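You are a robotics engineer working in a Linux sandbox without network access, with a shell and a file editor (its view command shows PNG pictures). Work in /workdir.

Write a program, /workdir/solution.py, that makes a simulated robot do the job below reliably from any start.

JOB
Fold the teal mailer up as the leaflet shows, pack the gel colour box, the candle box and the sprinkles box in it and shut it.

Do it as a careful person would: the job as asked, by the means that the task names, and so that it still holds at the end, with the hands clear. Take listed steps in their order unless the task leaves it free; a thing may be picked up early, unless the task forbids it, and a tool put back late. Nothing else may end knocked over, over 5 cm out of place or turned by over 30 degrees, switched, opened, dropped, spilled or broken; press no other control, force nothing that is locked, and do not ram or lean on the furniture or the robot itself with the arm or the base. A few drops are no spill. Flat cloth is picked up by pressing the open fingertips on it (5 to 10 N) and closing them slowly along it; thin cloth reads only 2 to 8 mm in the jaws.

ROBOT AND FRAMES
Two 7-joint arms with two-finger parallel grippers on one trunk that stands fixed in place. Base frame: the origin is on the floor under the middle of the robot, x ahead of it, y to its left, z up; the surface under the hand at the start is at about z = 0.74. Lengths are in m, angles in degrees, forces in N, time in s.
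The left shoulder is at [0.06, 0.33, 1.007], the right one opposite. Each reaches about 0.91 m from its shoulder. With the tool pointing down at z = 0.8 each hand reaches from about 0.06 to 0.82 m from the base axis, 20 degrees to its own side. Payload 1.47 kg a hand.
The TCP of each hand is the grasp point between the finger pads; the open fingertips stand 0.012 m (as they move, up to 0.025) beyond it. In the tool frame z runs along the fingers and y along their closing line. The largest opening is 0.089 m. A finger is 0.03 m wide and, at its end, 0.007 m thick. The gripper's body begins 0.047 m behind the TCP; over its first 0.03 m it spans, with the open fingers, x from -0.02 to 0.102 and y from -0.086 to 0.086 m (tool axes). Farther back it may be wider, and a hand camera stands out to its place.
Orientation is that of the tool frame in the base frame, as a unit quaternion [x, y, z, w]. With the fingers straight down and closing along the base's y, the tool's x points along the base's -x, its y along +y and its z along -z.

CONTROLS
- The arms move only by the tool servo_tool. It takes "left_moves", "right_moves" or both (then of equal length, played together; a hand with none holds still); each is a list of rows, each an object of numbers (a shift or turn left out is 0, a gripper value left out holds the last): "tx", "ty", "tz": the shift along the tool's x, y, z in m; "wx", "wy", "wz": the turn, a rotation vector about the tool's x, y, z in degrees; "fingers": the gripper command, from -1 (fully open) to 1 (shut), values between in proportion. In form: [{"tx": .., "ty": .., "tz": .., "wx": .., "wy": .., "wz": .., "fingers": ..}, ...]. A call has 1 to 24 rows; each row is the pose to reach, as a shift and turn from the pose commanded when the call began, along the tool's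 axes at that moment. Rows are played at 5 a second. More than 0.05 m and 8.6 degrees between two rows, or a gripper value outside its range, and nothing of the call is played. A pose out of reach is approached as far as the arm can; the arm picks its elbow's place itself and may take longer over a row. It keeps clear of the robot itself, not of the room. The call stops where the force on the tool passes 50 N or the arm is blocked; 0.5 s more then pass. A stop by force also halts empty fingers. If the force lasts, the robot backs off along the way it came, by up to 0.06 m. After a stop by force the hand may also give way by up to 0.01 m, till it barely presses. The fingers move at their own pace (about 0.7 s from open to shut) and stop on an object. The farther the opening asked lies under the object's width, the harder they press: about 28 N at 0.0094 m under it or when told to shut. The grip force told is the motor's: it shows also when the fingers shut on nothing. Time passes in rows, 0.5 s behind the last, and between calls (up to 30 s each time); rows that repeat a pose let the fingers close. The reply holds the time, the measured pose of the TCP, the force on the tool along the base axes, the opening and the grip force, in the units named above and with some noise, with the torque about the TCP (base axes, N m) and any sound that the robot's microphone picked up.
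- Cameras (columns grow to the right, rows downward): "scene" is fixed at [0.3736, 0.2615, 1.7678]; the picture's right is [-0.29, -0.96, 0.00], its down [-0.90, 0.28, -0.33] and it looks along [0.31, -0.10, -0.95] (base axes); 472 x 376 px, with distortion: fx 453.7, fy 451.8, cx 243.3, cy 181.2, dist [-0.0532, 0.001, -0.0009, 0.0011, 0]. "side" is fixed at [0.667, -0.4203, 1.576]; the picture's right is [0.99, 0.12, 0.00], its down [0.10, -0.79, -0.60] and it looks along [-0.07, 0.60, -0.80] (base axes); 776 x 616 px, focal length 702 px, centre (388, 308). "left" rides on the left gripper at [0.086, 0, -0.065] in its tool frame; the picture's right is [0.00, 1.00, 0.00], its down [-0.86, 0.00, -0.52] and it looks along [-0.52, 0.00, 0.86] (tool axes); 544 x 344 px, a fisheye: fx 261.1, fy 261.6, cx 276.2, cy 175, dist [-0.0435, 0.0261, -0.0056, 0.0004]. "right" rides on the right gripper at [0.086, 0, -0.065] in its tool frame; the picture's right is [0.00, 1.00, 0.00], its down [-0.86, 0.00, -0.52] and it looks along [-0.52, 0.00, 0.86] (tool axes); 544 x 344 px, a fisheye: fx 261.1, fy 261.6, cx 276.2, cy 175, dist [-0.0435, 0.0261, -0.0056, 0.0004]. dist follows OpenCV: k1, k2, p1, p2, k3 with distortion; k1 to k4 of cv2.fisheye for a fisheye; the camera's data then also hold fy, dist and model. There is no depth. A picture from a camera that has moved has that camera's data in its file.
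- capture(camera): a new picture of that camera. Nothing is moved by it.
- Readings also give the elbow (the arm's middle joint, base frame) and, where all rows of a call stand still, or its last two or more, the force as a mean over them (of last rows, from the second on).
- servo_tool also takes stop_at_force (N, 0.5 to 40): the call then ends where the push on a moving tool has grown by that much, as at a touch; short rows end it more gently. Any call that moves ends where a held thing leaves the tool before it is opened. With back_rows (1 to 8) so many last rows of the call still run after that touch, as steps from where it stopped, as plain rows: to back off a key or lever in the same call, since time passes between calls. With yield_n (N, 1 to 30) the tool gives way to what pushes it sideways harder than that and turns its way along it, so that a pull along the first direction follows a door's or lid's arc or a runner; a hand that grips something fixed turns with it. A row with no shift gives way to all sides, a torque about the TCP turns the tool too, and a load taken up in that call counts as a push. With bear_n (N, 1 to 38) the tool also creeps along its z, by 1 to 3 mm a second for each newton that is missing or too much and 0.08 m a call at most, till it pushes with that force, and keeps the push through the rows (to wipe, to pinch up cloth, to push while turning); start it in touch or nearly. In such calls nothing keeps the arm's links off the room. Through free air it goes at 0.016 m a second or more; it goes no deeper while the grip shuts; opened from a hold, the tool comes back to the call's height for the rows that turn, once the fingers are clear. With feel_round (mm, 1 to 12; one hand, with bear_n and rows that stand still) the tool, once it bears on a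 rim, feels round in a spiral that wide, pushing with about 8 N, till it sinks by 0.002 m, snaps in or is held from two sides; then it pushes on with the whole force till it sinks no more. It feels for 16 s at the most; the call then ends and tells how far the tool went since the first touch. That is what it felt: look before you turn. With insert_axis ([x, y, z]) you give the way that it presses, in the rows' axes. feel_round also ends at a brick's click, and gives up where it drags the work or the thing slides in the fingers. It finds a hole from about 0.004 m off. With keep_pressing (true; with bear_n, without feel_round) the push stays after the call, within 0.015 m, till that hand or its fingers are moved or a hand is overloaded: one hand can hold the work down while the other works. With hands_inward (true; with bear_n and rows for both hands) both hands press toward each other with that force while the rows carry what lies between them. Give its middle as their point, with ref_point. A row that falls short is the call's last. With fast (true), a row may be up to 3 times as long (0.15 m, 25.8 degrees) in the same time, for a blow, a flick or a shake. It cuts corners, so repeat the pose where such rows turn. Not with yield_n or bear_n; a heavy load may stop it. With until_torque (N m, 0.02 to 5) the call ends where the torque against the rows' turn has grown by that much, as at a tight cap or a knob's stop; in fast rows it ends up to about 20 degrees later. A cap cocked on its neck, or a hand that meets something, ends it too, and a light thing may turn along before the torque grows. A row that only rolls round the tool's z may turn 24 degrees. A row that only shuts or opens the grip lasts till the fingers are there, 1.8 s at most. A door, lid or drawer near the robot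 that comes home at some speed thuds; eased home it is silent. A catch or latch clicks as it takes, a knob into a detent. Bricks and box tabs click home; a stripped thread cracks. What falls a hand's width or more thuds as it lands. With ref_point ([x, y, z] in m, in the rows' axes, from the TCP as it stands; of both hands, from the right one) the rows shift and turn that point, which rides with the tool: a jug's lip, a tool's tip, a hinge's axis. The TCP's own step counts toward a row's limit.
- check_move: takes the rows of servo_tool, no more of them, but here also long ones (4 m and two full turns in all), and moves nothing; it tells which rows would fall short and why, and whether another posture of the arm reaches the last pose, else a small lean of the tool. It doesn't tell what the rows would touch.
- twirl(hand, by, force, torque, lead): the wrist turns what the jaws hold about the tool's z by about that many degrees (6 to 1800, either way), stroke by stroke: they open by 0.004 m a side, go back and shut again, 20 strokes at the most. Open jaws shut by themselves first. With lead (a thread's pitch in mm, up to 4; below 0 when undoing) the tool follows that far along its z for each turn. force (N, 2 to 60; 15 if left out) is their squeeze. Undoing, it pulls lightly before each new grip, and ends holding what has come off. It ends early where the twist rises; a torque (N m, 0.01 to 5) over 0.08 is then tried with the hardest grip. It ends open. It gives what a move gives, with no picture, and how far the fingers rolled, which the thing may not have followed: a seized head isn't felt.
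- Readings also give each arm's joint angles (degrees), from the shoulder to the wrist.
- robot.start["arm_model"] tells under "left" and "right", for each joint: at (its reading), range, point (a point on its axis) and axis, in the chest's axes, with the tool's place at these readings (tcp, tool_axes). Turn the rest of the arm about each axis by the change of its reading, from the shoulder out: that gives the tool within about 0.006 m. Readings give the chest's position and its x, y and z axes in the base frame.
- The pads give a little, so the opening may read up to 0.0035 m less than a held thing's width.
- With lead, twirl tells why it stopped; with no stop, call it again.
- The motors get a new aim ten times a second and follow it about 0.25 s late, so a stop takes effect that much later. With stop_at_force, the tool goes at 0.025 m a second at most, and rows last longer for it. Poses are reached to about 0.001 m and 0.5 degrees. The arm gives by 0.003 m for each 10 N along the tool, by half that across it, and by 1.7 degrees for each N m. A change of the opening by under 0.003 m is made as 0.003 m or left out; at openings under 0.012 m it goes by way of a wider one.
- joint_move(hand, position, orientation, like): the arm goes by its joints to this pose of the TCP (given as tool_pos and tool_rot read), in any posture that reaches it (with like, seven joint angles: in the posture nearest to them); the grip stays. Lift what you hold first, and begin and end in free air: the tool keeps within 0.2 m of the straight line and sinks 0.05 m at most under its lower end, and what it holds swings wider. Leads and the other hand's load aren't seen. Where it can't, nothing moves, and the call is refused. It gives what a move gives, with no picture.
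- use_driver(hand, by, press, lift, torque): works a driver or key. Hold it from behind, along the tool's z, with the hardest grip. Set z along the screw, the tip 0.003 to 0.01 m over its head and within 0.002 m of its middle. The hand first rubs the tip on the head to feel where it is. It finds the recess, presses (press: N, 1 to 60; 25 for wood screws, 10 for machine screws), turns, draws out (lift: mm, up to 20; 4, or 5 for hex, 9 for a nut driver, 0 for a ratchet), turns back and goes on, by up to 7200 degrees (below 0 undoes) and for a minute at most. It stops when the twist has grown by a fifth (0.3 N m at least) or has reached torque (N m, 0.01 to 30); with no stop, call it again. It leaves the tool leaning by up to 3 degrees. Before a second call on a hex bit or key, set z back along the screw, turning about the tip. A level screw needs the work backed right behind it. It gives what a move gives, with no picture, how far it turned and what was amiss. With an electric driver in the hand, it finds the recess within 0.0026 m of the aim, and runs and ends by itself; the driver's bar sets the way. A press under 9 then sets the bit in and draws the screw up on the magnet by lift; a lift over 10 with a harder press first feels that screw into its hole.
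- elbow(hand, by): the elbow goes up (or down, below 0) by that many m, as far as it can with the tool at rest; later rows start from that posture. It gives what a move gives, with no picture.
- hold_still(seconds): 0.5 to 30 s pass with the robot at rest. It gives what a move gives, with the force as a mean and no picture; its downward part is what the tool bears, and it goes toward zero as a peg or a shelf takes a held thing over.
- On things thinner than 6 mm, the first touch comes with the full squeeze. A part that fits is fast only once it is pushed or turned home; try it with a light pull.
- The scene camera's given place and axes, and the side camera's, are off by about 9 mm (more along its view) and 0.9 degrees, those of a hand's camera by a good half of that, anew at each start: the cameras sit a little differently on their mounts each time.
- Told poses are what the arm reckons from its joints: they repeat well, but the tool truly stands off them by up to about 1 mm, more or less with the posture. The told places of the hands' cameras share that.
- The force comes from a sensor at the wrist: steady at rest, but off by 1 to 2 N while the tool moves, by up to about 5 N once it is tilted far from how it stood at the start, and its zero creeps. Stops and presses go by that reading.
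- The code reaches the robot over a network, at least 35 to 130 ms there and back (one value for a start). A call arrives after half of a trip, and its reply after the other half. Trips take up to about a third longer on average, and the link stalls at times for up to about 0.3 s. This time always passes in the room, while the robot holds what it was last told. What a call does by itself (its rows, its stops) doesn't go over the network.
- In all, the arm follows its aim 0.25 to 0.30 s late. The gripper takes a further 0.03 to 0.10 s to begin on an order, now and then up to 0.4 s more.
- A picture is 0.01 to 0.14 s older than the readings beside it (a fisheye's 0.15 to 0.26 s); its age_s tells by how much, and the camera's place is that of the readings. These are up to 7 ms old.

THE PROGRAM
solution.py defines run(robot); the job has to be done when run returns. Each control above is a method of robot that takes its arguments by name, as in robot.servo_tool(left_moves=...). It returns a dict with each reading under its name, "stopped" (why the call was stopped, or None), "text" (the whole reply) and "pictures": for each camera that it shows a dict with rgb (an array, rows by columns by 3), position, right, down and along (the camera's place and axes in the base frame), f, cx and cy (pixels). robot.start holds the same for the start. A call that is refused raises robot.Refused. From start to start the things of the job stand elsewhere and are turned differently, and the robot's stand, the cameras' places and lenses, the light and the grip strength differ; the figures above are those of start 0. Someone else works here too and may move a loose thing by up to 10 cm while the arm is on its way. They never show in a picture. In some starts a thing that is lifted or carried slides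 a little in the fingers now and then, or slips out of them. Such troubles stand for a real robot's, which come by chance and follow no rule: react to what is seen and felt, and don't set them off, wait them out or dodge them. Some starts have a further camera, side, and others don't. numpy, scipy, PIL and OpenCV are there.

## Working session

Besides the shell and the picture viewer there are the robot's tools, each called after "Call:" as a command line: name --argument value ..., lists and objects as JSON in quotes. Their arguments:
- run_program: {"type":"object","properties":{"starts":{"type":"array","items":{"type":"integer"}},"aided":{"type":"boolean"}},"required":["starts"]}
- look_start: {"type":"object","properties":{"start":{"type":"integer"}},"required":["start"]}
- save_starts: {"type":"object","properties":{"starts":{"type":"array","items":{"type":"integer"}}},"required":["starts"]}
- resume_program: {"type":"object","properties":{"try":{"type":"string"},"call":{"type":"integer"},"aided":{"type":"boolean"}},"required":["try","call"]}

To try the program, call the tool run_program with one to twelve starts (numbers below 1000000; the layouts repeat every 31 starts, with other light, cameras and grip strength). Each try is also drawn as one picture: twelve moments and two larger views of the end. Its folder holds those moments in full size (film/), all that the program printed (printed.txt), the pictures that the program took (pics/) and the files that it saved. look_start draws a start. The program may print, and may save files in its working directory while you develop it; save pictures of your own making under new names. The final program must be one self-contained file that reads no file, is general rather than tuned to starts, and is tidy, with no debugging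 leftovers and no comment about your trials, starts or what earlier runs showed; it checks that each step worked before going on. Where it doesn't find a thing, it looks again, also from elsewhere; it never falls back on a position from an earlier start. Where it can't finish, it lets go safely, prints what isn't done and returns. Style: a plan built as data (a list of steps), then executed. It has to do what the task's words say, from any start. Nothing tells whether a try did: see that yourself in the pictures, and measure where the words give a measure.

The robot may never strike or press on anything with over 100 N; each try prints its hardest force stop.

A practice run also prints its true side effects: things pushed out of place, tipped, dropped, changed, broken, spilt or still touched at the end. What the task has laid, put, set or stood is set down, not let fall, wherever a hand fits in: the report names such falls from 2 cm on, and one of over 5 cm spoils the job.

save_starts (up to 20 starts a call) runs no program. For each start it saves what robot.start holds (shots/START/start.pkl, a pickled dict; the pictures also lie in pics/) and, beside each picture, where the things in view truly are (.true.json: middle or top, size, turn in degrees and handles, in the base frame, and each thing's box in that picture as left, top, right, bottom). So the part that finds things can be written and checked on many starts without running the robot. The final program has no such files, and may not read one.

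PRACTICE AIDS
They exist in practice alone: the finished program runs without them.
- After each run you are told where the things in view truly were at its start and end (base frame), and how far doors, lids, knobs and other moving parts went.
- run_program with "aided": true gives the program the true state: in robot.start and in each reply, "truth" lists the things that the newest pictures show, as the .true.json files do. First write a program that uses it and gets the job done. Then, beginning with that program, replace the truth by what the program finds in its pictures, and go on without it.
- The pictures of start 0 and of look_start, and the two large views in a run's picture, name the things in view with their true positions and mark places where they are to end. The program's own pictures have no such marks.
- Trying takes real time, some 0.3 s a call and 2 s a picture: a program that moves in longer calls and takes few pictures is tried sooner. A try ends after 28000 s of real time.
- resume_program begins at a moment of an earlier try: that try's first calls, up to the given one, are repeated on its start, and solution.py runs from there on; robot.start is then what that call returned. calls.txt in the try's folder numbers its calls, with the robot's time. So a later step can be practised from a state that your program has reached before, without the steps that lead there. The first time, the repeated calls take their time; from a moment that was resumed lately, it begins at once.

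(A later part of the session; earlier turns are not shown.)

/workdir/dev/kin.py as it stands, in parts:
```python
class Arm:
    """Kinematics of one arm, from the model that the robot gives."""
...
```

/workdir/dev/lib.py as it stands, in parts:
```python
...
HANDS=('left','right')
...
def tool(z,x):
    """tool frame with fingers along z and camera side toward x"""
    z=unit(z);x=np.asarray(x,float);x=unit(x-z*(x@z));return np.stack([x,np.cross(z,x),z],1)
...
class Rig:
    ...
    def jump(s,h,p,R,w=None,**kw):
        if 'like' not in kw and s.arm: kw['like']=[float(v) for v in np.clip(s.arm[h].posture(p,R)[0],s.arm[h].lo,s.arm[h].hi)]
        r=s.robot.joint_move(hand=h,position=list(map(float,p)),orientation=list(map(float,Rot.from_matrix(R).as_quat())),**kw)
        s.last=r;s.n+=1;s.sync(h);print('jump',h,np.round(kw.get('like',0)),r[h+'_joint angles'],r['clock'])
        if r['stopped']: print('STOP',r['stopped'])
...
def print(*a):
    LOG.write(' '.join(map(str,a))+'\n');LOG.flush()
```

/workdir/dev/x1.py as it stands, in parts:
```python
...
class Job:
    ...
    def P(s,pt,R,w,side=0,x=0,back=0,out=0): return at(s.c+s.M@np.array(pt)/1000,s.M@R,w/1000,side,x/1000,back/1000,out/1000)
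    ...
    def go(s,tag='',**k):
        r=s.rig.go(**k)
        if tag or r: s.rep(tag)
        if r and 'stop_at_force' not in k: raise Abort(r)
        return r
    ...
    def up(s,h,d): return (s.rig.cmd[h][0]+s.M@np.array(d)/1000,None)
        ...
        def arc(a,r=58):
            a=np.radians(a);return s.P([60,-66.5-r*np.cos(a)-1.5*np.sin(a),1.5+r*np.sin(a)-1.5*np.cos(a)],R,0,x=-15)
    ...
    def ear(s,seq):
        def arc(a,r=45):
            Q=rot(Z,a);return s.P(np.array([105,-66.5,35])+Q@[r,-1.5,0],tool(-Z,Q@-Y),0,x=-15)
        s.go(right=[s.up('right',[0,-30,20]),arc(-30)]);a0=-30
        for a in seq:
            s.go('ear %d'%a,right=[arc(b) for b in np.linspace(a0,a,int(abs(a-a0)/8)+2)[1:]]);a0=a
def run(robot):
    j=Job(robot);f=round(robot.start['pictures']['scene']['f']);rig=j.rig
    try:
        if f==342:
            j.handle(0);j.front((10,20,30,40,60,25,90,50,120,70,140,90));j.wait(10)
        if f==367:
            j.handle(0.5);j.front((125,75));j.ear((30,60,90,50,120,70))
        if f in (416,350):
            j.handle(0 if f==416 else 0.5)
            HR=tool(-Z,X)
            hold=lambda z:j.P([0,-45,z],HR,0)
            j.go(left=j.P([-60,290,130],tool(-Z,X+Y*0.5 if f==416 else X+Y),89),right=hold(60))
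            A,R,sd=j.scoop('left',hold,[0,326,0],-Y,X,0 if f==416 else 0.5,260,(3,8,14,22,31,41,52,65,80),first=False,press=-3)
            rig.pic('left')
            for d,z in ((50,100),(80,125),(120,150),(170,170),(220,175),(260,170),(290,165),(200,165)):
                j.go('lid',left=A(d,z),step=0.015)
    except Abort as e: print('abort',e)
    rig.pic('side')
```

```bash
cd /workdir/dev; cat kin.py; cat fake.py; cat mk last; cat geo.py
```

```text
class Arm:
    """Kinematics of one arm, from the model that the robot gives."""
    def __init__(s,start,hand):
        m=start['arm_model'][hand];C=np.array(start['chest axes']).T;o=np.array(start['chest position'])
        s.q0=np.array(m['at']);s.lo,s.hi=np.array(m['range']).T
        s.pt=np.array(m['point'])@C.T+o;s.ax=np.array(m['axis'])@C.T;s.ax/=np.linalg.norm(s.ax,axis=1)[:,None]
        s.tcp=C@m['tcp']+o;s.R0=Rot.from_quat(start[hand+'_tool_rot']).as_matrix()
    def fk(s,q):
        R=np.eye(3);t=np.zeros(3);pts=[];axs=[]
        for a,p,Q in zip(s.ax,s.pt,Rot.from_rotvec(s.ax*np.radians(q-s.q0)[:,None]).as_matrix()):
            pts.append(R@p+t);axs.append(R@a);t=t+R@(p-Q@p);R=R@Q
        return R@s.tcp+t,R@s.R0,np.array(pts),np.array(axs)
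    def solve(s,p,R,q,swivel=None,n=60):
        q=np.array(q,float)
        for _ in range(n):
            p1,R1,pts,axs=s.fk(q)
            e=np.r_[p-p1,0.3*Rot.from_matrix(R@R1.T).as_rotvec()]
            J=np.r_[np.cross(axs,p1-pts).T,0.3*axs.T]
            miss=np.linalg.norm(e)
            if swivel is not None:
                J=np.r_[J,0.05*np.eye(7)[2:3]];e=np.r_[e,0.05*np.radians(swivel-q[2])]
            d=np.degrees(np.linalg.solve(J.T@J+1e-4*np.eye(7),J.T@e))
            if np.abs(d).max()<0.01: break
            q=q+d*min(1,15/np.abs(d).max())
        return q,miss
    def posture(s,p,R,swivel=0.0):
        w=p-R[:,2]*0.25-s.pt[0]
        q=np.array([np.degrees(np.arctan2(w[1],w[0]))*s.ax[0,2],10,0,110,0,60,0.])
        R1=s.fk(q)[1];q[6]=np.degrees(np.arctan2(R1[:,1]@R[:,0],R1[:,0]@R[:,0]))*np.sign(s.ax[6]@s.R0[:,2])
        q,miss=s.solve(p,R,q,swivel)
        q[[0,2,4,6]]=(q[[0,2,4,6]]+180)%360-180
        return q,miss
"""Kinematic stand-in for the robot: catches errors, reach and joint limits."""
import sys,pickle,json,glob,os
import numpy as np
from scipy.spatial.transform import Rotation as Rot
import builtins
class Fake:
    class Refused(Exception): pass
    def __init__(s,start,G):
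        s.G=G;s.start=pickle.load(open(f'/workdir/shots/{start}/start.pkl','rb'))
        T={}
        for f in glob.glob(f'/workdir/shots/{start}/pics/*.true.json'):
            for t in json.load(open(f))['things']: T[t['name']]=t
        s.T=T;s.start['truth']=list(T.values());s.fake=True
        H=('left','right')
        s.arm={h:G['Arm'](s.start,h) for h in H};s.q={h:s.arm[h].q0.copy() for h in H}
        s.P={h:s.arm[h].fk(s.q[h])[:2] for h in H};s.w={h:0.089 for h in H};s.t=0;s.n=0;s.trace=[]
    def reply(s):
        s.n+=1
        r={'stopped':None,'text':'','clock':round(s.t,1),'truth':list(s.T.values()),'pictures':s.start['pictures']}
        for h in s.P:
            r.update({h+'_tool_pos':list(s.P[h][0]),h+'_tool_rot':list(Rot.from_matrix(s.P[h][1]).as_quat()),h+'_force':[0,0,5.],h+'_ft_torque':[0,0,0],h+'_grip_width':max(s.w[h],0.002),h+'_grasp_force':0,h+'_joint angles':[float(v) for v in s.q[h].round()]})
        return r
    def servo_tool(s,left_moves=None,right_moves=None,**k):
        mv={h:m for h,m in (('left',left_moves),('right',right_moves)) if m}
        P0=dict(s.P);bad={}
        for i in range(len(next(iter(mv.values())))):
            for h,m in mv.items():
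                r=m[i];p0,R0=P0[h]
                p=p0+R0@[r.get(a,0) for a in ('tx','ty','tz')];R=R0@Rot.from_rotvec([r.get(a,0) for a in ('wx','wy','wz')],degrees=True).as_matrix()
                s.P[h]=(p,R);s.q[h],miss=s.arm[h].solve(p,R,s.q[h],n=15)
                if 'fingers' in r: s.w[h]=(1-r['fingers'])*0.0445
                if miss>0.002 or (s.q[h]<s.arm[h].lo).any() or (s.q[h]>s.arm[h].hi).any(): bad[h]=(i,round(miss,3),s.q[h].round())
            s.t+=0.2;s.trace.append((s.n+1,dict(s.P),{h:q.copy() for h,q in s.q.items()},dict(s.w)))
        if bad: builtins.print('call',s.n+1,'LIMIT',bad)
        s.t+=0.7;return s.reply()
    def joint_move(s,hand,position,orientation,like=None):
        p=np.array(position);R=Rot.from_quat(orientation).as_matrix()
        q,miss=s.arm[hand].solve(p,R,like if like is not None else s.q[hand])
        if miss>0.002: builtins.print('call',s.n+1,'JUMP MISS',hand,miss)
        s.t+=1+np.abs(q-s.q[hand]).max()/55;s.q[hand]=q;s.P[hand]=(p,R);return s.reply()
    def capture(s,camera): return s.reply()
    def hold_still(s,seconds): s.t+=seconds;return s.reply()
if __name__=='__main__':
    os.makedirs('/tmp/fk',exist_ok=True);os.chdir('/tmp/fk')
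    for st in sys.argv[1:]:
        G={};exec(compile(open('/workdir/solution.py').read(),'/workdir/solution.py','exec'),G)
        f=Fake(int(st),G);G['run'](f);print(st,'time',round(f.t),'calls',f.n)
#!/bin/bash
cd /workdir/dev; cat geo.py kin.py lib.py "$@" > ../solution.py
#!/bin/bash
ls -d /workdir/runs/*/ | sort -V | tail -${1:-1}
import numpy as np, cv2
from scipy.spatial.transform import Rotation as Rot

def cam_axes(p):
    M=np.array([p['right'],p['down'],p['along']],float)
    u,_,vt=np.linalg.svd(M)
    return u@vt
def project(p,P):
    P=np.atleast_2d(np.asarray(P,float))
    c=(P-np.asarray(p['position']))@cam_axes(p).T
    fx=p['f'];fy=p.get('fy',fx);m=p.get('model')
    if m=='fisheye':
        r=np.hypot(c[:,0],c[:,1]);th=np.arctan2(r,c[:,2]);k=p['dist']
        td=th*(1+k[0]*th**2+k[1]*th**4+k[2]*th**6+k[3]*th**8)
        x=c[:,0]*td/np.maximum(r,1e-9);y=c[:,1]*td/np.maximum(r,1e-9)
    else:
        x=c[:,0]/c[:,2];y=c[:,1]/c[:,2]
        if m is not None:
            k1,k2,p1,p2,k3=p['dist'];r2=x*x+y*y;g=1+k1*r2+k2*r2**2+k3*r2**3
            x,y=x*g+2*p1*x*y+p2*(r2+2*x*x),y*g+p1*(r2+2*y*y)+2*p2*x*y
    return np.stack([fx*x+p['cx'],fy*y+p['cy']],1)
def rays(p,uv):
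    uv=np.atleast_2d(np.asarray(uv,float))
    fx=p['f'];fy=p.get('fy',fx);m=p.get('model')
    x=(uv[:,0]-p['cx'])/fx;y=(uv[:,1]-p['cy'])/fy
    if m=='fisheye':
        td=np.hypot(x,y);th=td.copy();k=p['dist']
        for _ in range(12): th=td/(1+k[0]*th**2+k[1]*th**4+k[2]*th**6+k[3]*th**8)
        s=np.sin(th)/np.maximum(td,1e-9)
        d=np.stack([x*s,y*s,np.cos(th)],1)
    else:
        if m is not None:
            K=np.array([[fx,0,p['cx']],[0,fy,p['cy']],[0,0,1]])
            q=cv2.undistortPoints(uv[:,None],K,np.asarray(p['dist']))[:,0];x,y=q[:,0],q[:,1]
        d=np.stack([x,y,np.ones_like(x)],1);d/=np.linalg.norm(d,axis=1)[:,None]
    return d@cam_axes(p)
def on_plane(p,uv,z):
    d=rays(p,uv);o=np.asarray(p['position'])
    return o+d*((z-o[2])/d[:,2])[:,None]
```

View /workdir/start0/pics/000_side.png

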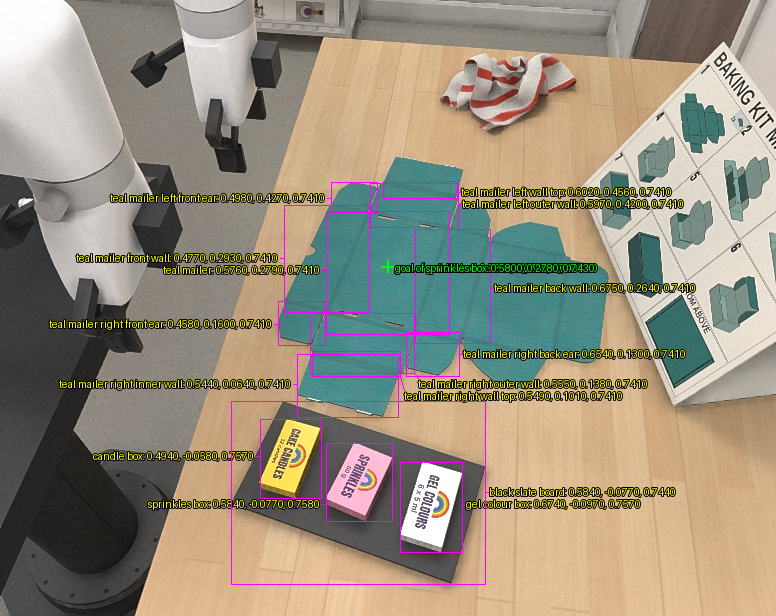

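```bash
cd /workdir/dev; python3 - <<'E'
s=open('x1.py').read()
s=s.replace("tool(-Z,Q@-Y),0,x=-15)","tool(-Z,Q@Y),0,x=15)")
s=s.replace("s.go(right=[s.up('right',[0,-30,20]),arc(-30)]);a0=-30","s.go(right=[s.up('right',[0,-60,60])]);e=arc(-30);s.rig.jump('right',e[0]+0.08*Z,e[1]);s.go(right=e);a0=-30")
s=s.replace("-Y,X,0 if f==416 else 0.5,260","-Y,X,0 if f==416 else 0.25,260")
open('x1.py','w').write(s)
E
./mk x1.py; python3 fake.py 14 45 76 107
```

```text
14 time 63 calls 27
45 time 57 calls 25
76 time 45 calls 25
call 11 LIMIT {'left': (7, np.float64(0.061), array([  -4.,   80.,   94.,   39.,   92.,  -97., -189.]))}
call 12 LIMIT {'left': (5, np.float64(0.06), array([  -2.,   93.,  103.,   39.,   90.,  -85., -233.]))}
call 13 LIMIT {'left': (4, np.float64(0.062), array([   5.,   93.,  103.,   24.,   90.,  -85., -241.]))}
call 14 LIMIT {'left': (3, np.float64(0.054), array([   5.,   93.,  103.,   24.,   90.,  -85., -241.]))}
call 15 LIMIT {'left': (8, np.float64(0.036), array([  -1.,   88.,  107.,   39.,   90.,  -93., -231.]))}
call 17 LIMIT {'left': (1, np.float64(0.02), array([  -1.,   87.,  108.,   39.,   91.,  -95., -230.]))}
call 18 LIMIT {'left': (2, np.float64(0.0), array([   3.,   84.,  109.,   33.,   91.,  -99., -231.]))}
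call 19 LIMIT {'left': (3, np.float64(0.0), array([ -10.,   86.,  112.,   66.,   94., -101., -212.]))}
call 20 LIMIT {'left': (3, np.float64(0.0), array([ -17.,   87.,  114.,   85.,   98., -102., -198.]))}
call 21 LIMIT {'left': (3, np.float64(0.0), array([ -22.,   88.,  116.,  101.,  102., -101., -187.]))}
call 22 LIMIT {'left': (2, np.float64(0.0), array([ -25.,   89.,  116.,  112.,  104., -100., -179.]))}
call 23 LIMIT {'left': (2, np.float64(0.0), array([ -27.,   90.,  116.,  120.,  105.,  -98., -173.]))}
call 24 LIMIT {'left': (5, np.float64(0.0), array([ -21.,   89.,  114.,   96.,  100., -101., -191.]))}
107 time 42 calls 25
```

```bash
cd /workdir/dev; python3 - <<'E'
s=open('x1.py').read()
s=s.replace("j.go(left=j.P([-60,290,130],tool(-Z,X+Y*0.5 if f==416 else X+Y),89),right=hold(60))","rig.jump('left',*j.P([0,290,100],tool(-Z,X),89));j.go(right=hold(60))")
s=s.replace("-Y,X,0 if f==416 else 0.25,260","-Y,X,0 if f==416 else 0.5,260")
open('x1.py','w').write(s)
E
./mk x1.py; python3 fake.py 76 107; cat /tmp/fk/log.txt | cut -c1-150 | head -20
```

```text
76 time 46 calls 26
107 time 45 calls 26
jump left [ -1.  -9.  -0. 154.   9.   8.  -6.] [-1.0, -9.0, -0.0, 154.0, 9.0, 8.0, -6.0] 3.5
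jump right [ 42.  30.  -0.  91.  -0.  60. 129.] [42.0, 30.0, -0.0, 91.0, -0.0, 60.0, 129.0] 6.3
#4 t9 ready | m [506 130 741] -87.0 0 |  | FL [0. 0. 5.] FR [0. 0. 5.]
#5 t11 push | m [506 130 741] -87.0 0 |  | FL [0. 0. 5.] FR [0. 0. 5.]
#6 t13 arc | m [506 130 741] -87.0 0 |  | FL [0. 0. 5.] FR [0. 0. 5.]
#7 t15 in | m [506 130 741] -87.0 0 |  | FL [0. 0. 5.] FR [0. 0. 5.]
#8 t18 pinch | m [506 130 741] -87.0 0 |  | FL [0. 0. 5.] FR [0. 0. 5.]
width 0.002
#9 t19 drag | m [506 130 741] -87.0 0 |  | FL [0. 0. 5.] FR [0. 0. 5.]
#10 t21 let go | m [506 130 741] -87.0 0 |  | FL [0. 0. 5.] FR [0. 0. 5.]
jump left [ 18.  42.  -0.  75.  -0.  62. -72.] [18.0, 42.0, -0.0, 75.0, -0.0, 62.0, -72.0] 24.8
#14 t30 ready | m [506 130 741] -87.0 0 |  | FL [0. 0. 5.] FR [0. 0. 5.]
#15 t31 push | m [506 130 741] -87.0 0 |  | FL [0. 0. 5.] FR [0. 0. 5.]
#16 t34 arc | m [506 130 741] -87.0 0 |  | FL [0. 0. 5.] FR [0. 0. 5.]
#18 t35 lid | m [506 130 741] -87.0 0 |  | FL [0. 0. 5.] FR [0. 0. 5.]
#19 t36 lid | m [506 130 741] -87.0 0 |  | FL [0. 0. 5.] FR [0. 0. 5.]
#20 t38 lid | m [506 130 741] -87.0 0 |  | FL [0. 0. 5.] FR [0. 0. 5.]
#21 t39 lid | m [506 130 741] -87.0 0 |  | FL [0. 0. 5.] FR [0. 0. 5.]
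#22 t41 lid | m [506 130 741] -87.0 0 |  | FL [0. 0. 5.] FR [0. 0. 5.]
#23 t42 lid | m [506 130 741] -87.0 0 |  | FL [0. 0. 5.] FR [0. 0. 5.]
```

Call:
run_program --starts '[14,45,76,107]' --aided true

```text
start 14: the program crashed; ended at 0 s after 0 calls; force stops 0; side effects: none; picture: runs/015_start14/film.png
truly, at the start (base frame, m): teal mailer middle [0.506, 0.13, 0.741], turned -87.0 degrees; gel colour box middle [0.45, -0.387, 0.757], turned 148.0 degrees; teal mailer inside top [0.51, 0.13, 0.743], turned -87.0 degrees; candle box middle [0.552, -0.234, 0.757], turned 149.0 degrees; sprinkles box middle [0.501, -0.31, 0.758], turned 142.0 degrees; black slate board middle [0.501, -0.31, 0.744], turned 146.0 degrees; teal mailer front wall middle [0.406, 0.124, 0.741], turned to 0.0 degrees (shut 90.0, open 0.0); teal mailer right front ear middle [0.415, -0.011, 0.741], turned to -0.0 degrees (shut 90.0, open 0.0); teal mailer right outer wall middle [0.515, -0.012, 0.741], turned to 0.0 degrees (shut 90.0, open 0.0); teal mailer back wall middle [0.607, 0.136, 0.741], turned to -0.0 degrees (shut 90.0, open 0.0); teal mailer left front ear middle [0.399, 0.259, 0.741], turned to -0.0 degrees (shut 90.0, open 0.0); teal mailer right wall top middle [0.517, -0.05, 0.741], turned to 0.0 degrees (shut 90.0, open 0.0); teal mailer left outer wall middle [0.498, 0.272, 0.741], turned to 0.0 degrees (shut 90.0, open 0.0); teal mailer right back ear middle [0.613, 0.001, 0.741], turned to 0.0 degrees (shut 90.0, open 0.0); teal mailer right inner wall middle [0.519, -0.086, 0.741], turned to 0.0 degrees (shut 90.0, open 0.0); teal mailer left wall top middle [0.495, 0.309, 0.741], turned to 0.0 degrees (shut 90.0, open 0.0)
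truly, at the end (base frame, m): teal mailer middle [0.506, 0.13, 0.741], turned -87.0 degrees; gel colour box middle [0.45, -0.387, 0.757], turned 148.0 degrees; teal mailer inside top [0.51, 0.13, 0.743], turned -87.0 degrees; candle box middle [0.552, -0.234, 0.757], turned 149.0 degrees; sprinkles box middle [0.501, -0.31, 0.758], turned 142.0 degrees; black slate board middle [0.501, -0.31, 0.744], turned 146.0 degrees; teal mailer front wall middle [0.406, 0.124, 0.741], turned to 0.0 degrees (shut 90.0, open 0.0); teal mailer right front ear middle [0.415, -0.011, 0.741], turned to -0.0 degrees (shut 90.0, open 0.0); teal mailer right outer wall middle [0.515, -0.012, 0.741], turned to 0.0 degrees (shut 90.0, open 0.0); teal mailer back wall middle [0.607, 0.136, 0.741], turned to -0.0 degrees (shut 90.0, open 0.0); teal mailer left front ear middle [0.399, 0.259, 0.741], turned to -0.0 degrees (shut 90.0, open 0.0); teal mailer right wall top middle [0.517, -0.05, 0.741], turned to 0.0 degrees (shut 90.0, open 0.0); teal mailer left outer wall middle [0.498, 0.272, 0.741], turned to 0.0 degrees (shut 90.0, open 0.0); teal mailer right back ear middle [0.613, 0.001, 0.741], turned to 0.0 degrees (shut 90.0, open 0.0); teal mailer right inner wall middle [0.519, -0.086, 0.741], turned to 0.0 degrees (shut 90.0, open 0.0); teal mailer left wall top middle [0.495, 0.309, 0.741], turned to 0.0 degrees (shut 90.0, open 0.0)
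truly, parts that move: teal mailer front wall turns from 90 (shut) to 0 (open) degrees: 0 at the start, 0 to 0 on the way, 0 at the end; teal mailer right front ear turns from 90 (shut) to 0 (open) degrees: -0 at the start, -0 to -0 on the way, -0 at the end; teal mailer right outer wall turns from 90 (shut) to 0 (open) degrees: 0 at the start, 0 to 0 on the way, 0 at the end; teal mailer back wall turns from 90 (shut) to 0 (open) degrees: -0 at the start, -0 to -0 on the way, -0 at the end; teal mailer left front ear turns from 90 (shut) to 0 (open) degrees: -0 at the start, -0 to -0 on the way, -0 at the end; teal mailer right wall top turns from 90 (shut) to 0 (open) degrees: 0 at the start, 0 to 0 on the way, 0 at the end; teal mailer left outer wall turns from 90 (shut) to 0 (open) degrees: 0 at the start, 0 to 0 on the way, 0 at the end; teal mailer right back ear turns from 90 (shut) to 0 (open) degrees: 0 at the start, 0 to 0 on the way, 0 at the end
Traceback (most recent call last):
  File "solution.py", line 219, in run
    j=Job(robot);f=round(robot.start['pictures']['scene']['f']);rig=j.rig
  File "solution.py", line 153, in __init__
    s.robot=robot;s.rig=Rig(robot);s.fake=hasattr(robot,'fake');s.c,s.M=mailer_frame(s.rig)
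                        ~~~^^^^^^^
  File "solution.py", line 85, in __init__
    s.take_truth(robot.start);s.arm={h:Arm(robot.start0 if hasattr(robot,'start0') else robot.start,h) for h in HANDS} if 'arm_model' in robot.start else None
                                       ~~~^^^^^^^^^^^^^^^^^^^^^^^^^^^^^^^^^^^^^^^^^^^^^^^^^^^^^^^^^^^^
  File "solution.py", line 43, in __init__
    m=start['arm_model'][hand];C=np.array(start['chest axes']).T;o=np.array(start['chest position'])
      ~~~~~^^^^^^^^^^^^^
TypeError: 'function' object is not subscriptable

start 45: the program crashed; ended at 0 s after 0 calls; force stops 0; side effects: none; picture: runs/015_start45/film.png
truly, at the start (base frame, m): teal mailer middle [0.506, 0.13, 0.741], turned -87.0 degrees; gel colour box middle [0.45, -0.386, 0.757], turned 148.0 degrees; teal mailer inside top [0.51, 0.13, 0.743], turned -87.0 degrees; candle box middle [0.552, -0.233, 0.757], turned 149.0 degrees; sprinkles box middle [0.501, -0.31, 0.758], turned 142.0 degrees; teal mailer right front ear middle [0.415, -0.011, 0.741], turned to -0.0 degrees (shut 90.0, open 0.0); teal mailer front wall middle [0.406, 0.124, 0.741], turned to 0.0 degrees (shut 90.0, open 0.0); black slate board middle [0.501, -0.31, 0.744], turned 146.0 degrees; teal mailer right outer wall middle [0.515, -0.012, 0.741], turned to 0.0 degrees (shut 90.0, open 0.0); teal mailer right inner wall middle [0.519, -0.086, 0.741], turned to 0.0 degrees (shut 90.0, open 0.0); teal mailer right wall top middle [0.517, -0.049, 0.741], turned to 0.0 degrees (shut 90.0, open 0.0); teal mailer left front ear middle [0.399, 0.259, 0.741], turned to -0.0 degrees (shut 90.0, open 0.0); teal mailer right back ear middle [0.613, 0.001, 0.741], turned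 to 0.0 degrees (shut 90.0, open 0.0); teal mailer back wall middle [0.607, 0.136, 0.741], turned to -0.0 degrees (shut 90.0, open 0.0); teal mailer left outer wall middle [0.498, 0.272, 0.741], turned to 0.0 degrees (shut 90.0, open 0.0); teal mailer left wall top middle [0.495, 0.31, 0.741], turned to 0.0 degrees (shut 90.0, open 0.0)
truly, at the end (base frame, m): teal mailer middle [0.506, 0.13, 0.741], turned -87.0 degrees; gel colour box middle [0.45, -0.386, 0.757], turned 148.0 degrees; teal mailer inside top [0.51, 0.13, 0.743], turned -87.0 degrees; candle box middle [0.552, -0.233, 0.757], turned 149.0 degrees; sprinkles box middle [0.501, -0.31, 0.758], turned 142.0 degrees; teal mailer right front ear middle [0.415, -0.011, 0.741], turned to -0.0 degrees (shut 90.0, open 0.0); teal mailer front wall middle [0.406, 0.124, 0.741], turned to 0.0 degrees (shut 90.0, open 0.0); black slate board middle [0.501, -0.31, 0.744], turned 146.0 degrees; teal mailer right outer wall middle [0.515, -0.012, 0.741], turned to 0.0 degrees (shut 90.0, open 0.0); teal mailer right inner wall middle [0.519, -0.086, 0.741], turned to 0.0 degrees (shut 90.0, open 0.0); teal mailer right wall top middle [0.517, -0.049, 0.741], turned to 0.0 degrees (shut 90.0, open 0.0); teal mailer left front ear middle [0.399, 0.259, 0.741], turned to -0.0 degrees (shut 90.0, open 0.0); teal mailer right back ear middle [0.613, 0.001, 0.741], turned to 0.0 degrees (shut 90.0, open 0.0); teal mailer back wall middle [0.607, 0.136, 0.741], turned to -0.0 degrees (shut 90.0, open 0.0); teal mailer left outer wall middle [0.498, 0.272, 0.741], turned to 0.0 degrees (shut 90.0, open 0.0); teal mailer left wall top middle [0.495, 0.31, 0.741], turned to 0.0 degrees (shut 90.0, open 0.0)
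truly, parts that move: teal mailer right front ear turns from 90 (shut) to 0 (open) degrees: -0 at the start, -0 to -0 on the way, -0 at the end; teal mailer front wall turns from 90 (shut) to 0 (open) degrees: 0 at the start, 0 to 0 on the way, 0 at the end; teal mailer right outer wall turns from 90 (shut) to 0 (open) degrees: 0 at the start, 0 to 0 on the way, 0 at the end; teal mailer right inner wall turns from 90 (shut) to 0 (open) degrees: 0 at the start, 0 to 0 on the way, 0 at the end; teal mailer right wall top turns from 90 (shut) to 0 (open) degrees: 0 at the start, 0 to 0 on the way, 0 at the end; teal mailer left front ear turns from 90 (shut) to 0 (open) degrees: -0 at the start, -0 to -0 on the way, -0 at the end; teal mailer right back ear turns from 90 (shut) to 0 (open) degrees: 0 at the start, 0 to 0 on the way, 0 at the end; teal mailer back wall turns from 90 (shut) to 0 (open) degrees: -0 at the start, -0 to -0 on the way, -0 at the end
Traceback (most recent call last):
  File "solution.py", line 219, in run
    j=Job(robot);f=round(robot.start['pictures']['scene']['f']);rig=j.rig
  File "solution.py", line 153, in __init__
    s.robot=robot;s.rig=Rig(robot);s.fake=hasattr(robot,'fake');s.c,s.M=mailer_frame(s.rig)
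                        ~~~^^^^^^^
  File "solution.py", line 85, in __init__
    s.take_truth(robot.start);s.arm={h:Arm(robot.start0 if hasattr(robot,'start0') else robot.start,h) for h in HANDS} if 'arm_model' in robot.start else None
                                       ~~~^^^^^^^^^^^^^^^^^^^^^^^^^^^^^^^^^^^^^^^^^^^^^^^^^^^^^^^^^^^^
  File "solution.py", line 43, in __init__
    m=start['arm_model'][hand];C=np.array(start['chest axes']).T;o=np.array(start['chest position'])
      ~~~~~^^^^^^^^^^^^^
TypeError: 'function' object is not subscriptable

start 76: the program crashed; ended at 0 s after 0 calls; force stops 0; side effects: none; picture: runs/015_start76/film.png
truly, at the start (base frame, m): teal mailer middle [0.506, 0.13, 0.741], turned -87.0 degrees; gel colour box middle [0.45, -0.386, 0.757], turned 148.0 degrees; teal mailer inside top [0.51, 0.13, 0.743], turned -87.0 degrees; candle box middle [0.552, -0.233, 0.757], turned 149.0 degrees; sprinkles box middle [0.501, -0.31, 0.758], turned 142.0 degrees; teal mailer front wall middle [0.406, 0.124, 0.741], turned to 0.0 degrees (shut 90.0, open 0.0); teal mailer right front ear middle [0.415, -0.011, 0.741], turned to -0.0 degrees (shut 90.0, open 0.0); teal mailer right outer wall middle [0.515, -0.012, 0.741], turned to 0.0 degrees (shut 90.0, open 0.0); teal mailer back wall middle [0.607, 0.136, 0.741], turned to -0.0 degrees (shut 90.0, open 0.0); teal mailer right wall top middle [0.517, -0.049, 0.741], turned to 0.0 degrees (shut 90.0, open 0.0); teal mailer left front ear middle [0.399, 0.259, 0.741], turned to -0.0 degrees (shut 90.0, open 0.0); teal mailer left outer wall middle [0.498, 0.272, 0.741], turned to 0.0 degrees (shut 90.0, open 0.0); teal mailer right back ear middle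 [0.613, 0.001, 0.741], turned to 0.0 degrees (shut 90.0, open 0.0); teal mailer right inner wall middle [0.519, -0.086, 0.741], turned to 0.0 degrees (shut 90.0, open 0.0); teal mailer left wall top middle [0.495, 0.31, 0.741], turned to 0.0 degrees (shut 90.0, open 0.0); teal mailer left back ear middle [0.597, 0.271, 0.741], turned to 0.0 degrees (shut 90.0, open 0.0)
truly, at the end (base frame, m): teal mailer middle [0.506, 0.13, 0.741], turned -87.0 degrees; gel colour box middle [0.45, -0.386, 0.757], turned 148.0 degrees; teal mailer inside top [0.51, 0.13, 0.743], turned -87.0 degrees; candle box middle [0.552, -0.233, 0.757], turned 149.0 degrees; sprinkles box middle [0.501, -0.31, 0.758], turned 142.0 degrees; teal mailer front wall middle [0.406, 0.124, 0.741], turned to 0.0 degrees (shut 90.0, open 0.0); teal mailer right front ear middle [0.415, -0.011, 0.741], turned to -0.0 degrees (shut 90.0, open 0.0); teal mailer right outer wall middle [0.515, -0.012, 0.741], turned to 0.0 degrees (shut 90.0, open 0.0); teal mailer back wall middle [0.607, 0.136, 0.741], turned to -0.0 degrees (shut 90.0, open 0.0); teal mailer right wall top middle [0.517, -0.049, 0.741], turned to 0.0 degrees (shut 90.0, open 0.0); teal mailer left front ear middle [0.399, 0.259, 0.741], turned to -0.0 degrees (shut 90.0, open 0.0); teal mailer left outer wall middle [0.498, 0.272, 0.741], turned to 0.0 degrees (shut 90.0, open 0.0); teal mailer right back ear middle [0.613, 0.001, 0.741], turned to 0.0 degrees (shut 90.0, open 0.0); teal mailer right inner wall middle [0.519, -0.086, 0.741], turned to 0.0 degrees (shut 90.0, open 0.0); teal mailer left wall top middle [0.495, 0.31, 0.741], turned to 0.0 degrees (shut 90.0, open 0.0); teal mailer left back ear middle [0.597, 0.271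, 0.741], turned to 0.0 degrees (shut 90.0, open 0.0)
truly, parts that move: teal mailer front wall turns from 90 (shut) to 0 (open) degrees: 0 at the start, 0 to 0 on the way, 0 at the end; teal mailer right front ear turns from 90 (shut) to 0 (open) degrees: -0 at the start, -0 to -0 on the way, -0 at the end; teal mailer right outer wall turns from 90 (shut) to 0 (open) degrees: 0 at the start, 0 to 0 on the way, 0 at the end; teal mailer back wall turns from 90 (shut) to 0 (open) degrees: -0 at the start, -0 to -0 on the way, -0 at the end; teal mailer right wall top turns from 90 (shut) to 0 (open) degrees: 0 at the start, 0 to 0 on the way, 0 at the end; teal mailer left front ear turns from 90 (shut) to 0 (open) degrees: -0 at the start, -0 to -0 on the way, -0 at the end; teal mailer left outer wall turns from 90 (shut) to 0 (open) degrees: 0 at the start, 0 to 0 on the way, 0 at the end; teal mailer right back ear turns from 90 (shut) to 0 (open) degrees: 0 at the start, 0 to 0 on the way, 0 at the end
Traceback (most recent call last):
  File "solution.py", line 219, in run
    j=Job(robot);f=round(robot.start['pictures']['scene']['f']);rig=j.rig
  File "solution.py", line 153, in __init__
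    s.robot=robot;s.rig=Rig(robot);s.fake=hasattr(robot,'fake');s.c,s.M=mailer_frame(s.rig)
                        ~~~^^^^^^^
  File "solution.py", line 85, in __init__
    s.take_truth(robot.start);s.arm={h:Arm(robot.start0 if hasattr(robot,'start0') else robot.start,h) for h in HANDS} if 'arm_model' in robot.start else None
                                       ~~~^^^^^^^^^^^^^^^^^^^^^^^^^^^^^^^^^^^^^^^^^^^^^^^^^^^^^^^^^^^^
  File "solution.py", line 43, in __init__
    m=start['arm_model'][hand];C=np.array(start['chest axes']).T;o=np.array(start['chest position'])
      ~~~~~^^^^^^^^^^^^^
TypeError: 'function' object is not subscriptable

start 107: the program crashed; ended at 0 s after 0 calls; force stops 0; side effects: none; picture: runs/015_start107/film.png
truly, at the start (base frame, m): teal mailer middle [0.506, 0.13, 0.741], turned -87.0 degrees; gel colour box middle [0.45, -0.387, 0.757], turned 148.0 degrees; teal mailer inside top [0.51, 0.13, 0.743], turned -87.0 degrees; candle box middle [0.552, -0.234, 0.757], turned 149.0 degrees; sprinkles box middle [0.501, -0.31, 0.758], turned 142.0 degrees; black slate board middle [0.501, -0.31, 0.744], turned 146.0 degrees; teal mailer front wall middle [0.406, 0.124, 0.741], turned to 0.0 degrees (shut 90.0, open 0.0); teal mailer right front ear middle [0.415, -0.011, 0.741], turned to -0.0 degrees (shut 90.0, open 0.0); teal mailer right outer wall middle [0.515, -0.012, 0.741], turned to 0.0 degrees (shut 90.0, open 0.0); teal mailer right wall top middle [0.517, -0.05, 0.741], turned to 0.0 degrees (shut 90.0, open 0.0); teal mailer left front ear middle [0.399, 0.259, 0.741], turned to -0.0 degrees (shut 90.0, open 0.0); teal mailer right inner wall middle [0.519, -0.086, 0.741], turned to 0.0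 degrees (shut 90.0, open 0.0); teal mailer left outer wall middle [0.498, 0.272, 0.741], turned to 0.0 degrees (shut 90.0, open 0.0); teal mailer back wall middle [0.607, 0.136, 0.741], turned to -0.0 degrees (shut 90.0, open 0.0); teal mailer right back ear middle [0.613, 0.001, 0.741], turned to 0.0 degrees (shut 90.0, open 0.0); teal mailer left wall top middle [0.495, 0.309, 0.741], turned to 0.0 degrees (shut 90.0, open 0.0)
truly, at the end (base frame, m): teal mailer middle [0.506, 0.13, 0.741], turned -87.0 degrees; gel colour box middle [0.45, -0.387, 0.757], turned 148.0 degrees; teal mailer inside top [0.51, 0.13, 0.743], turned -87.0 degrees; candle box middle [0.552, -0.234, 0.757], turned 149.0 degrees; sprinkles box middle [0.501, -0.31, 0.758], turned 142.0 degrees; black slate board middle [0.501, -0.31, 0.744], turned 146.0 degrees; teal mailer front wall middle [0.406, 0.124, 0.741], turned to 0.0 degrees (shut 90.0, open 0.0); teal mailer right front ear middle [0.415, -0.011, 0.741], turned to -0.0 degrees (shut 90.0, open 0.0); teal mailer right outer wall middle [0.515, -0.012, 0.741], turned to 0.0 degrees (shut 90.0, open 0.0); teal mailer right wall top middle [0.517, -0.05, 0.741], turned to 0.0 degrees (shut 90.0, open 0.0); teal mailer left front ear middle [0.399, 0.259, 0.741], turned to -0.0 degrees (shut 90.0, open 0.0); teal mailer right inner wall middle [0.519, -0.086, 0.741], turned to 0.0 degrees (shut 90.0, open 0.0); teal mailer left outer wall middle [0.498, 0.272, 0.741], turned to 0.0 degrees (shut 90.0, open 0.0); teal mailer back wall middle [0.607, 0.136, 0.741], turned to -0.0 degrees (shut 90.0, open 0.0); teal mailer right back ear middle [0.613, 0.001, 0.741], turned to 0.0 degrees (shut 90.0, open 0.0); teal mailer left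 wall top middle [0.495, 0.309, 0.741], turned to 0.0 degrees (shut 90.0, open 0.0)
truly, parts that move: teal mailer front wall turns from 90 (shut) to 0 (open) degrees: 0 at the start, 0 to 0 on the way, 0 at the end; teal mailer right front ear turns from 90 (shut) to 0 (open) degrees: -0 at the start, -0 to -0 on the way, -0 at the end; teal mailer right outer wall turns from 90 (shut) to 0 (open) degrees: 0 at the start, 0 to 0 on the way, 0 at the end; teal mailer right wall top turns from 90 (shut) to 0 (open) degrees: 0 at the start, 0 to 0 on the way, 0 at the end; teal mailer left front ear turns from 90 (shut) to 0 (open) degrees: -0 at the start, -0 to -0 on the way, -0 at the end; teal mailer right inner wall turns from 90 (shut) to 0 (open) degrees: 0 at the start, 0 to 0 on the way, 0 at the end; teal mailer left outer wall turns from 90 (shut) to 0 (open) degrees: 0 at the start, 0 to 0 on the way, 0 at the end; teal mailer back wall turns from 90 (shut) to 0 (open) degrees: -0 at the start, -0 to -0 on the way, -0 at the end
Traceback (most recent call last):
  File "solution.py", line 219, in run
    j=Job(robot);f=round(robot.start['pictures']['scene']['f']);rig=j.rig
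  File "solution.py", line 153, in __init__
    s.robot=robot;s.rig=Rig(robot);s.fake=hasattr(robot,'fake');s.c,s.M=mailer_frame(s.rig)
                        ~~~^^^^^^^
  File "solution.py", line 85, in __init__
    s.take_truth(robot.start);s.arm={h:Arm(robot.start0 if hasattr(robot,'start0') else robot.start,h) for h in HANDS} if 'arm_model' in robot.start else None
                                       ~~~^^^^^^^^^^^^^^^^^^^^^^^^^^^^^^^^^^^^^^^^^^^^^^^^^^^^^^^^^^^^
  File "solution.py", line 43, in __init__
    m=start['arm_model'][hand];C=np.array(start['chest axes']).T;o=np.array(start['chest position'])
      ~~~~~^^^^^^^^^^^^^
TypeError: 'function' object is not subscriptable
```

```bash
cd /workdir/dev; python3 - <<'E'
import pickle
st=pickle.load(open('/workdir/shots/14/start.pkl','rb'))
d={k:st[k] for k in ('arm_model','chest axes','chest position','left_tool_rot','right_tool_rot')}
open('model0.py','w').write('START0='+repr(d)+'\n')
s=open('lib.py').read()
s=s.replace("{h:Arm(robot.start0 if hasattr(robot,'start0') else robot.start,h) for h in HANDS} if 'arm_model' in robot.start else None","{h:Arm(robot.start if 'arm_model' in robot.start else START0,h) for h in HANDS}")
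open('lib.py','w').write(s)
s=open('x1.py').read()
s=s.replace("hasattr(robot,'fake')","type(robot).__name__=='Fake'")
open('x1.py','w').write(s)
for n in (0,1,2,14,45):
    st=pickle.load(open(f'/workdir/shots/{n}/start.pkl','rb'));print(st['chest position'],st['chest axes'][0])
E
sed -i 's/cat geo.py kin.py/cat geo.py model0.py kin.py/' mk; ./mk x1.py; python3 fake.py 14
```

```text
[-0.0002, 0.0, 1.0069] [1.0, 0.0004, 0.0]
[-0.0001, -0.0001, 1.007] [1.0, 0.0004, 0.0]
[0.0, -0.0001, 1.007] [1.0, 0.0004, 0.0]
[-0.0001, 0.0001, 1.0071] [1.0, 0.0, 0.0]
[0.0001, 0.0, 1.0068] [1.0, 0.0004, 0.0]
14 time 63 calls 27
```

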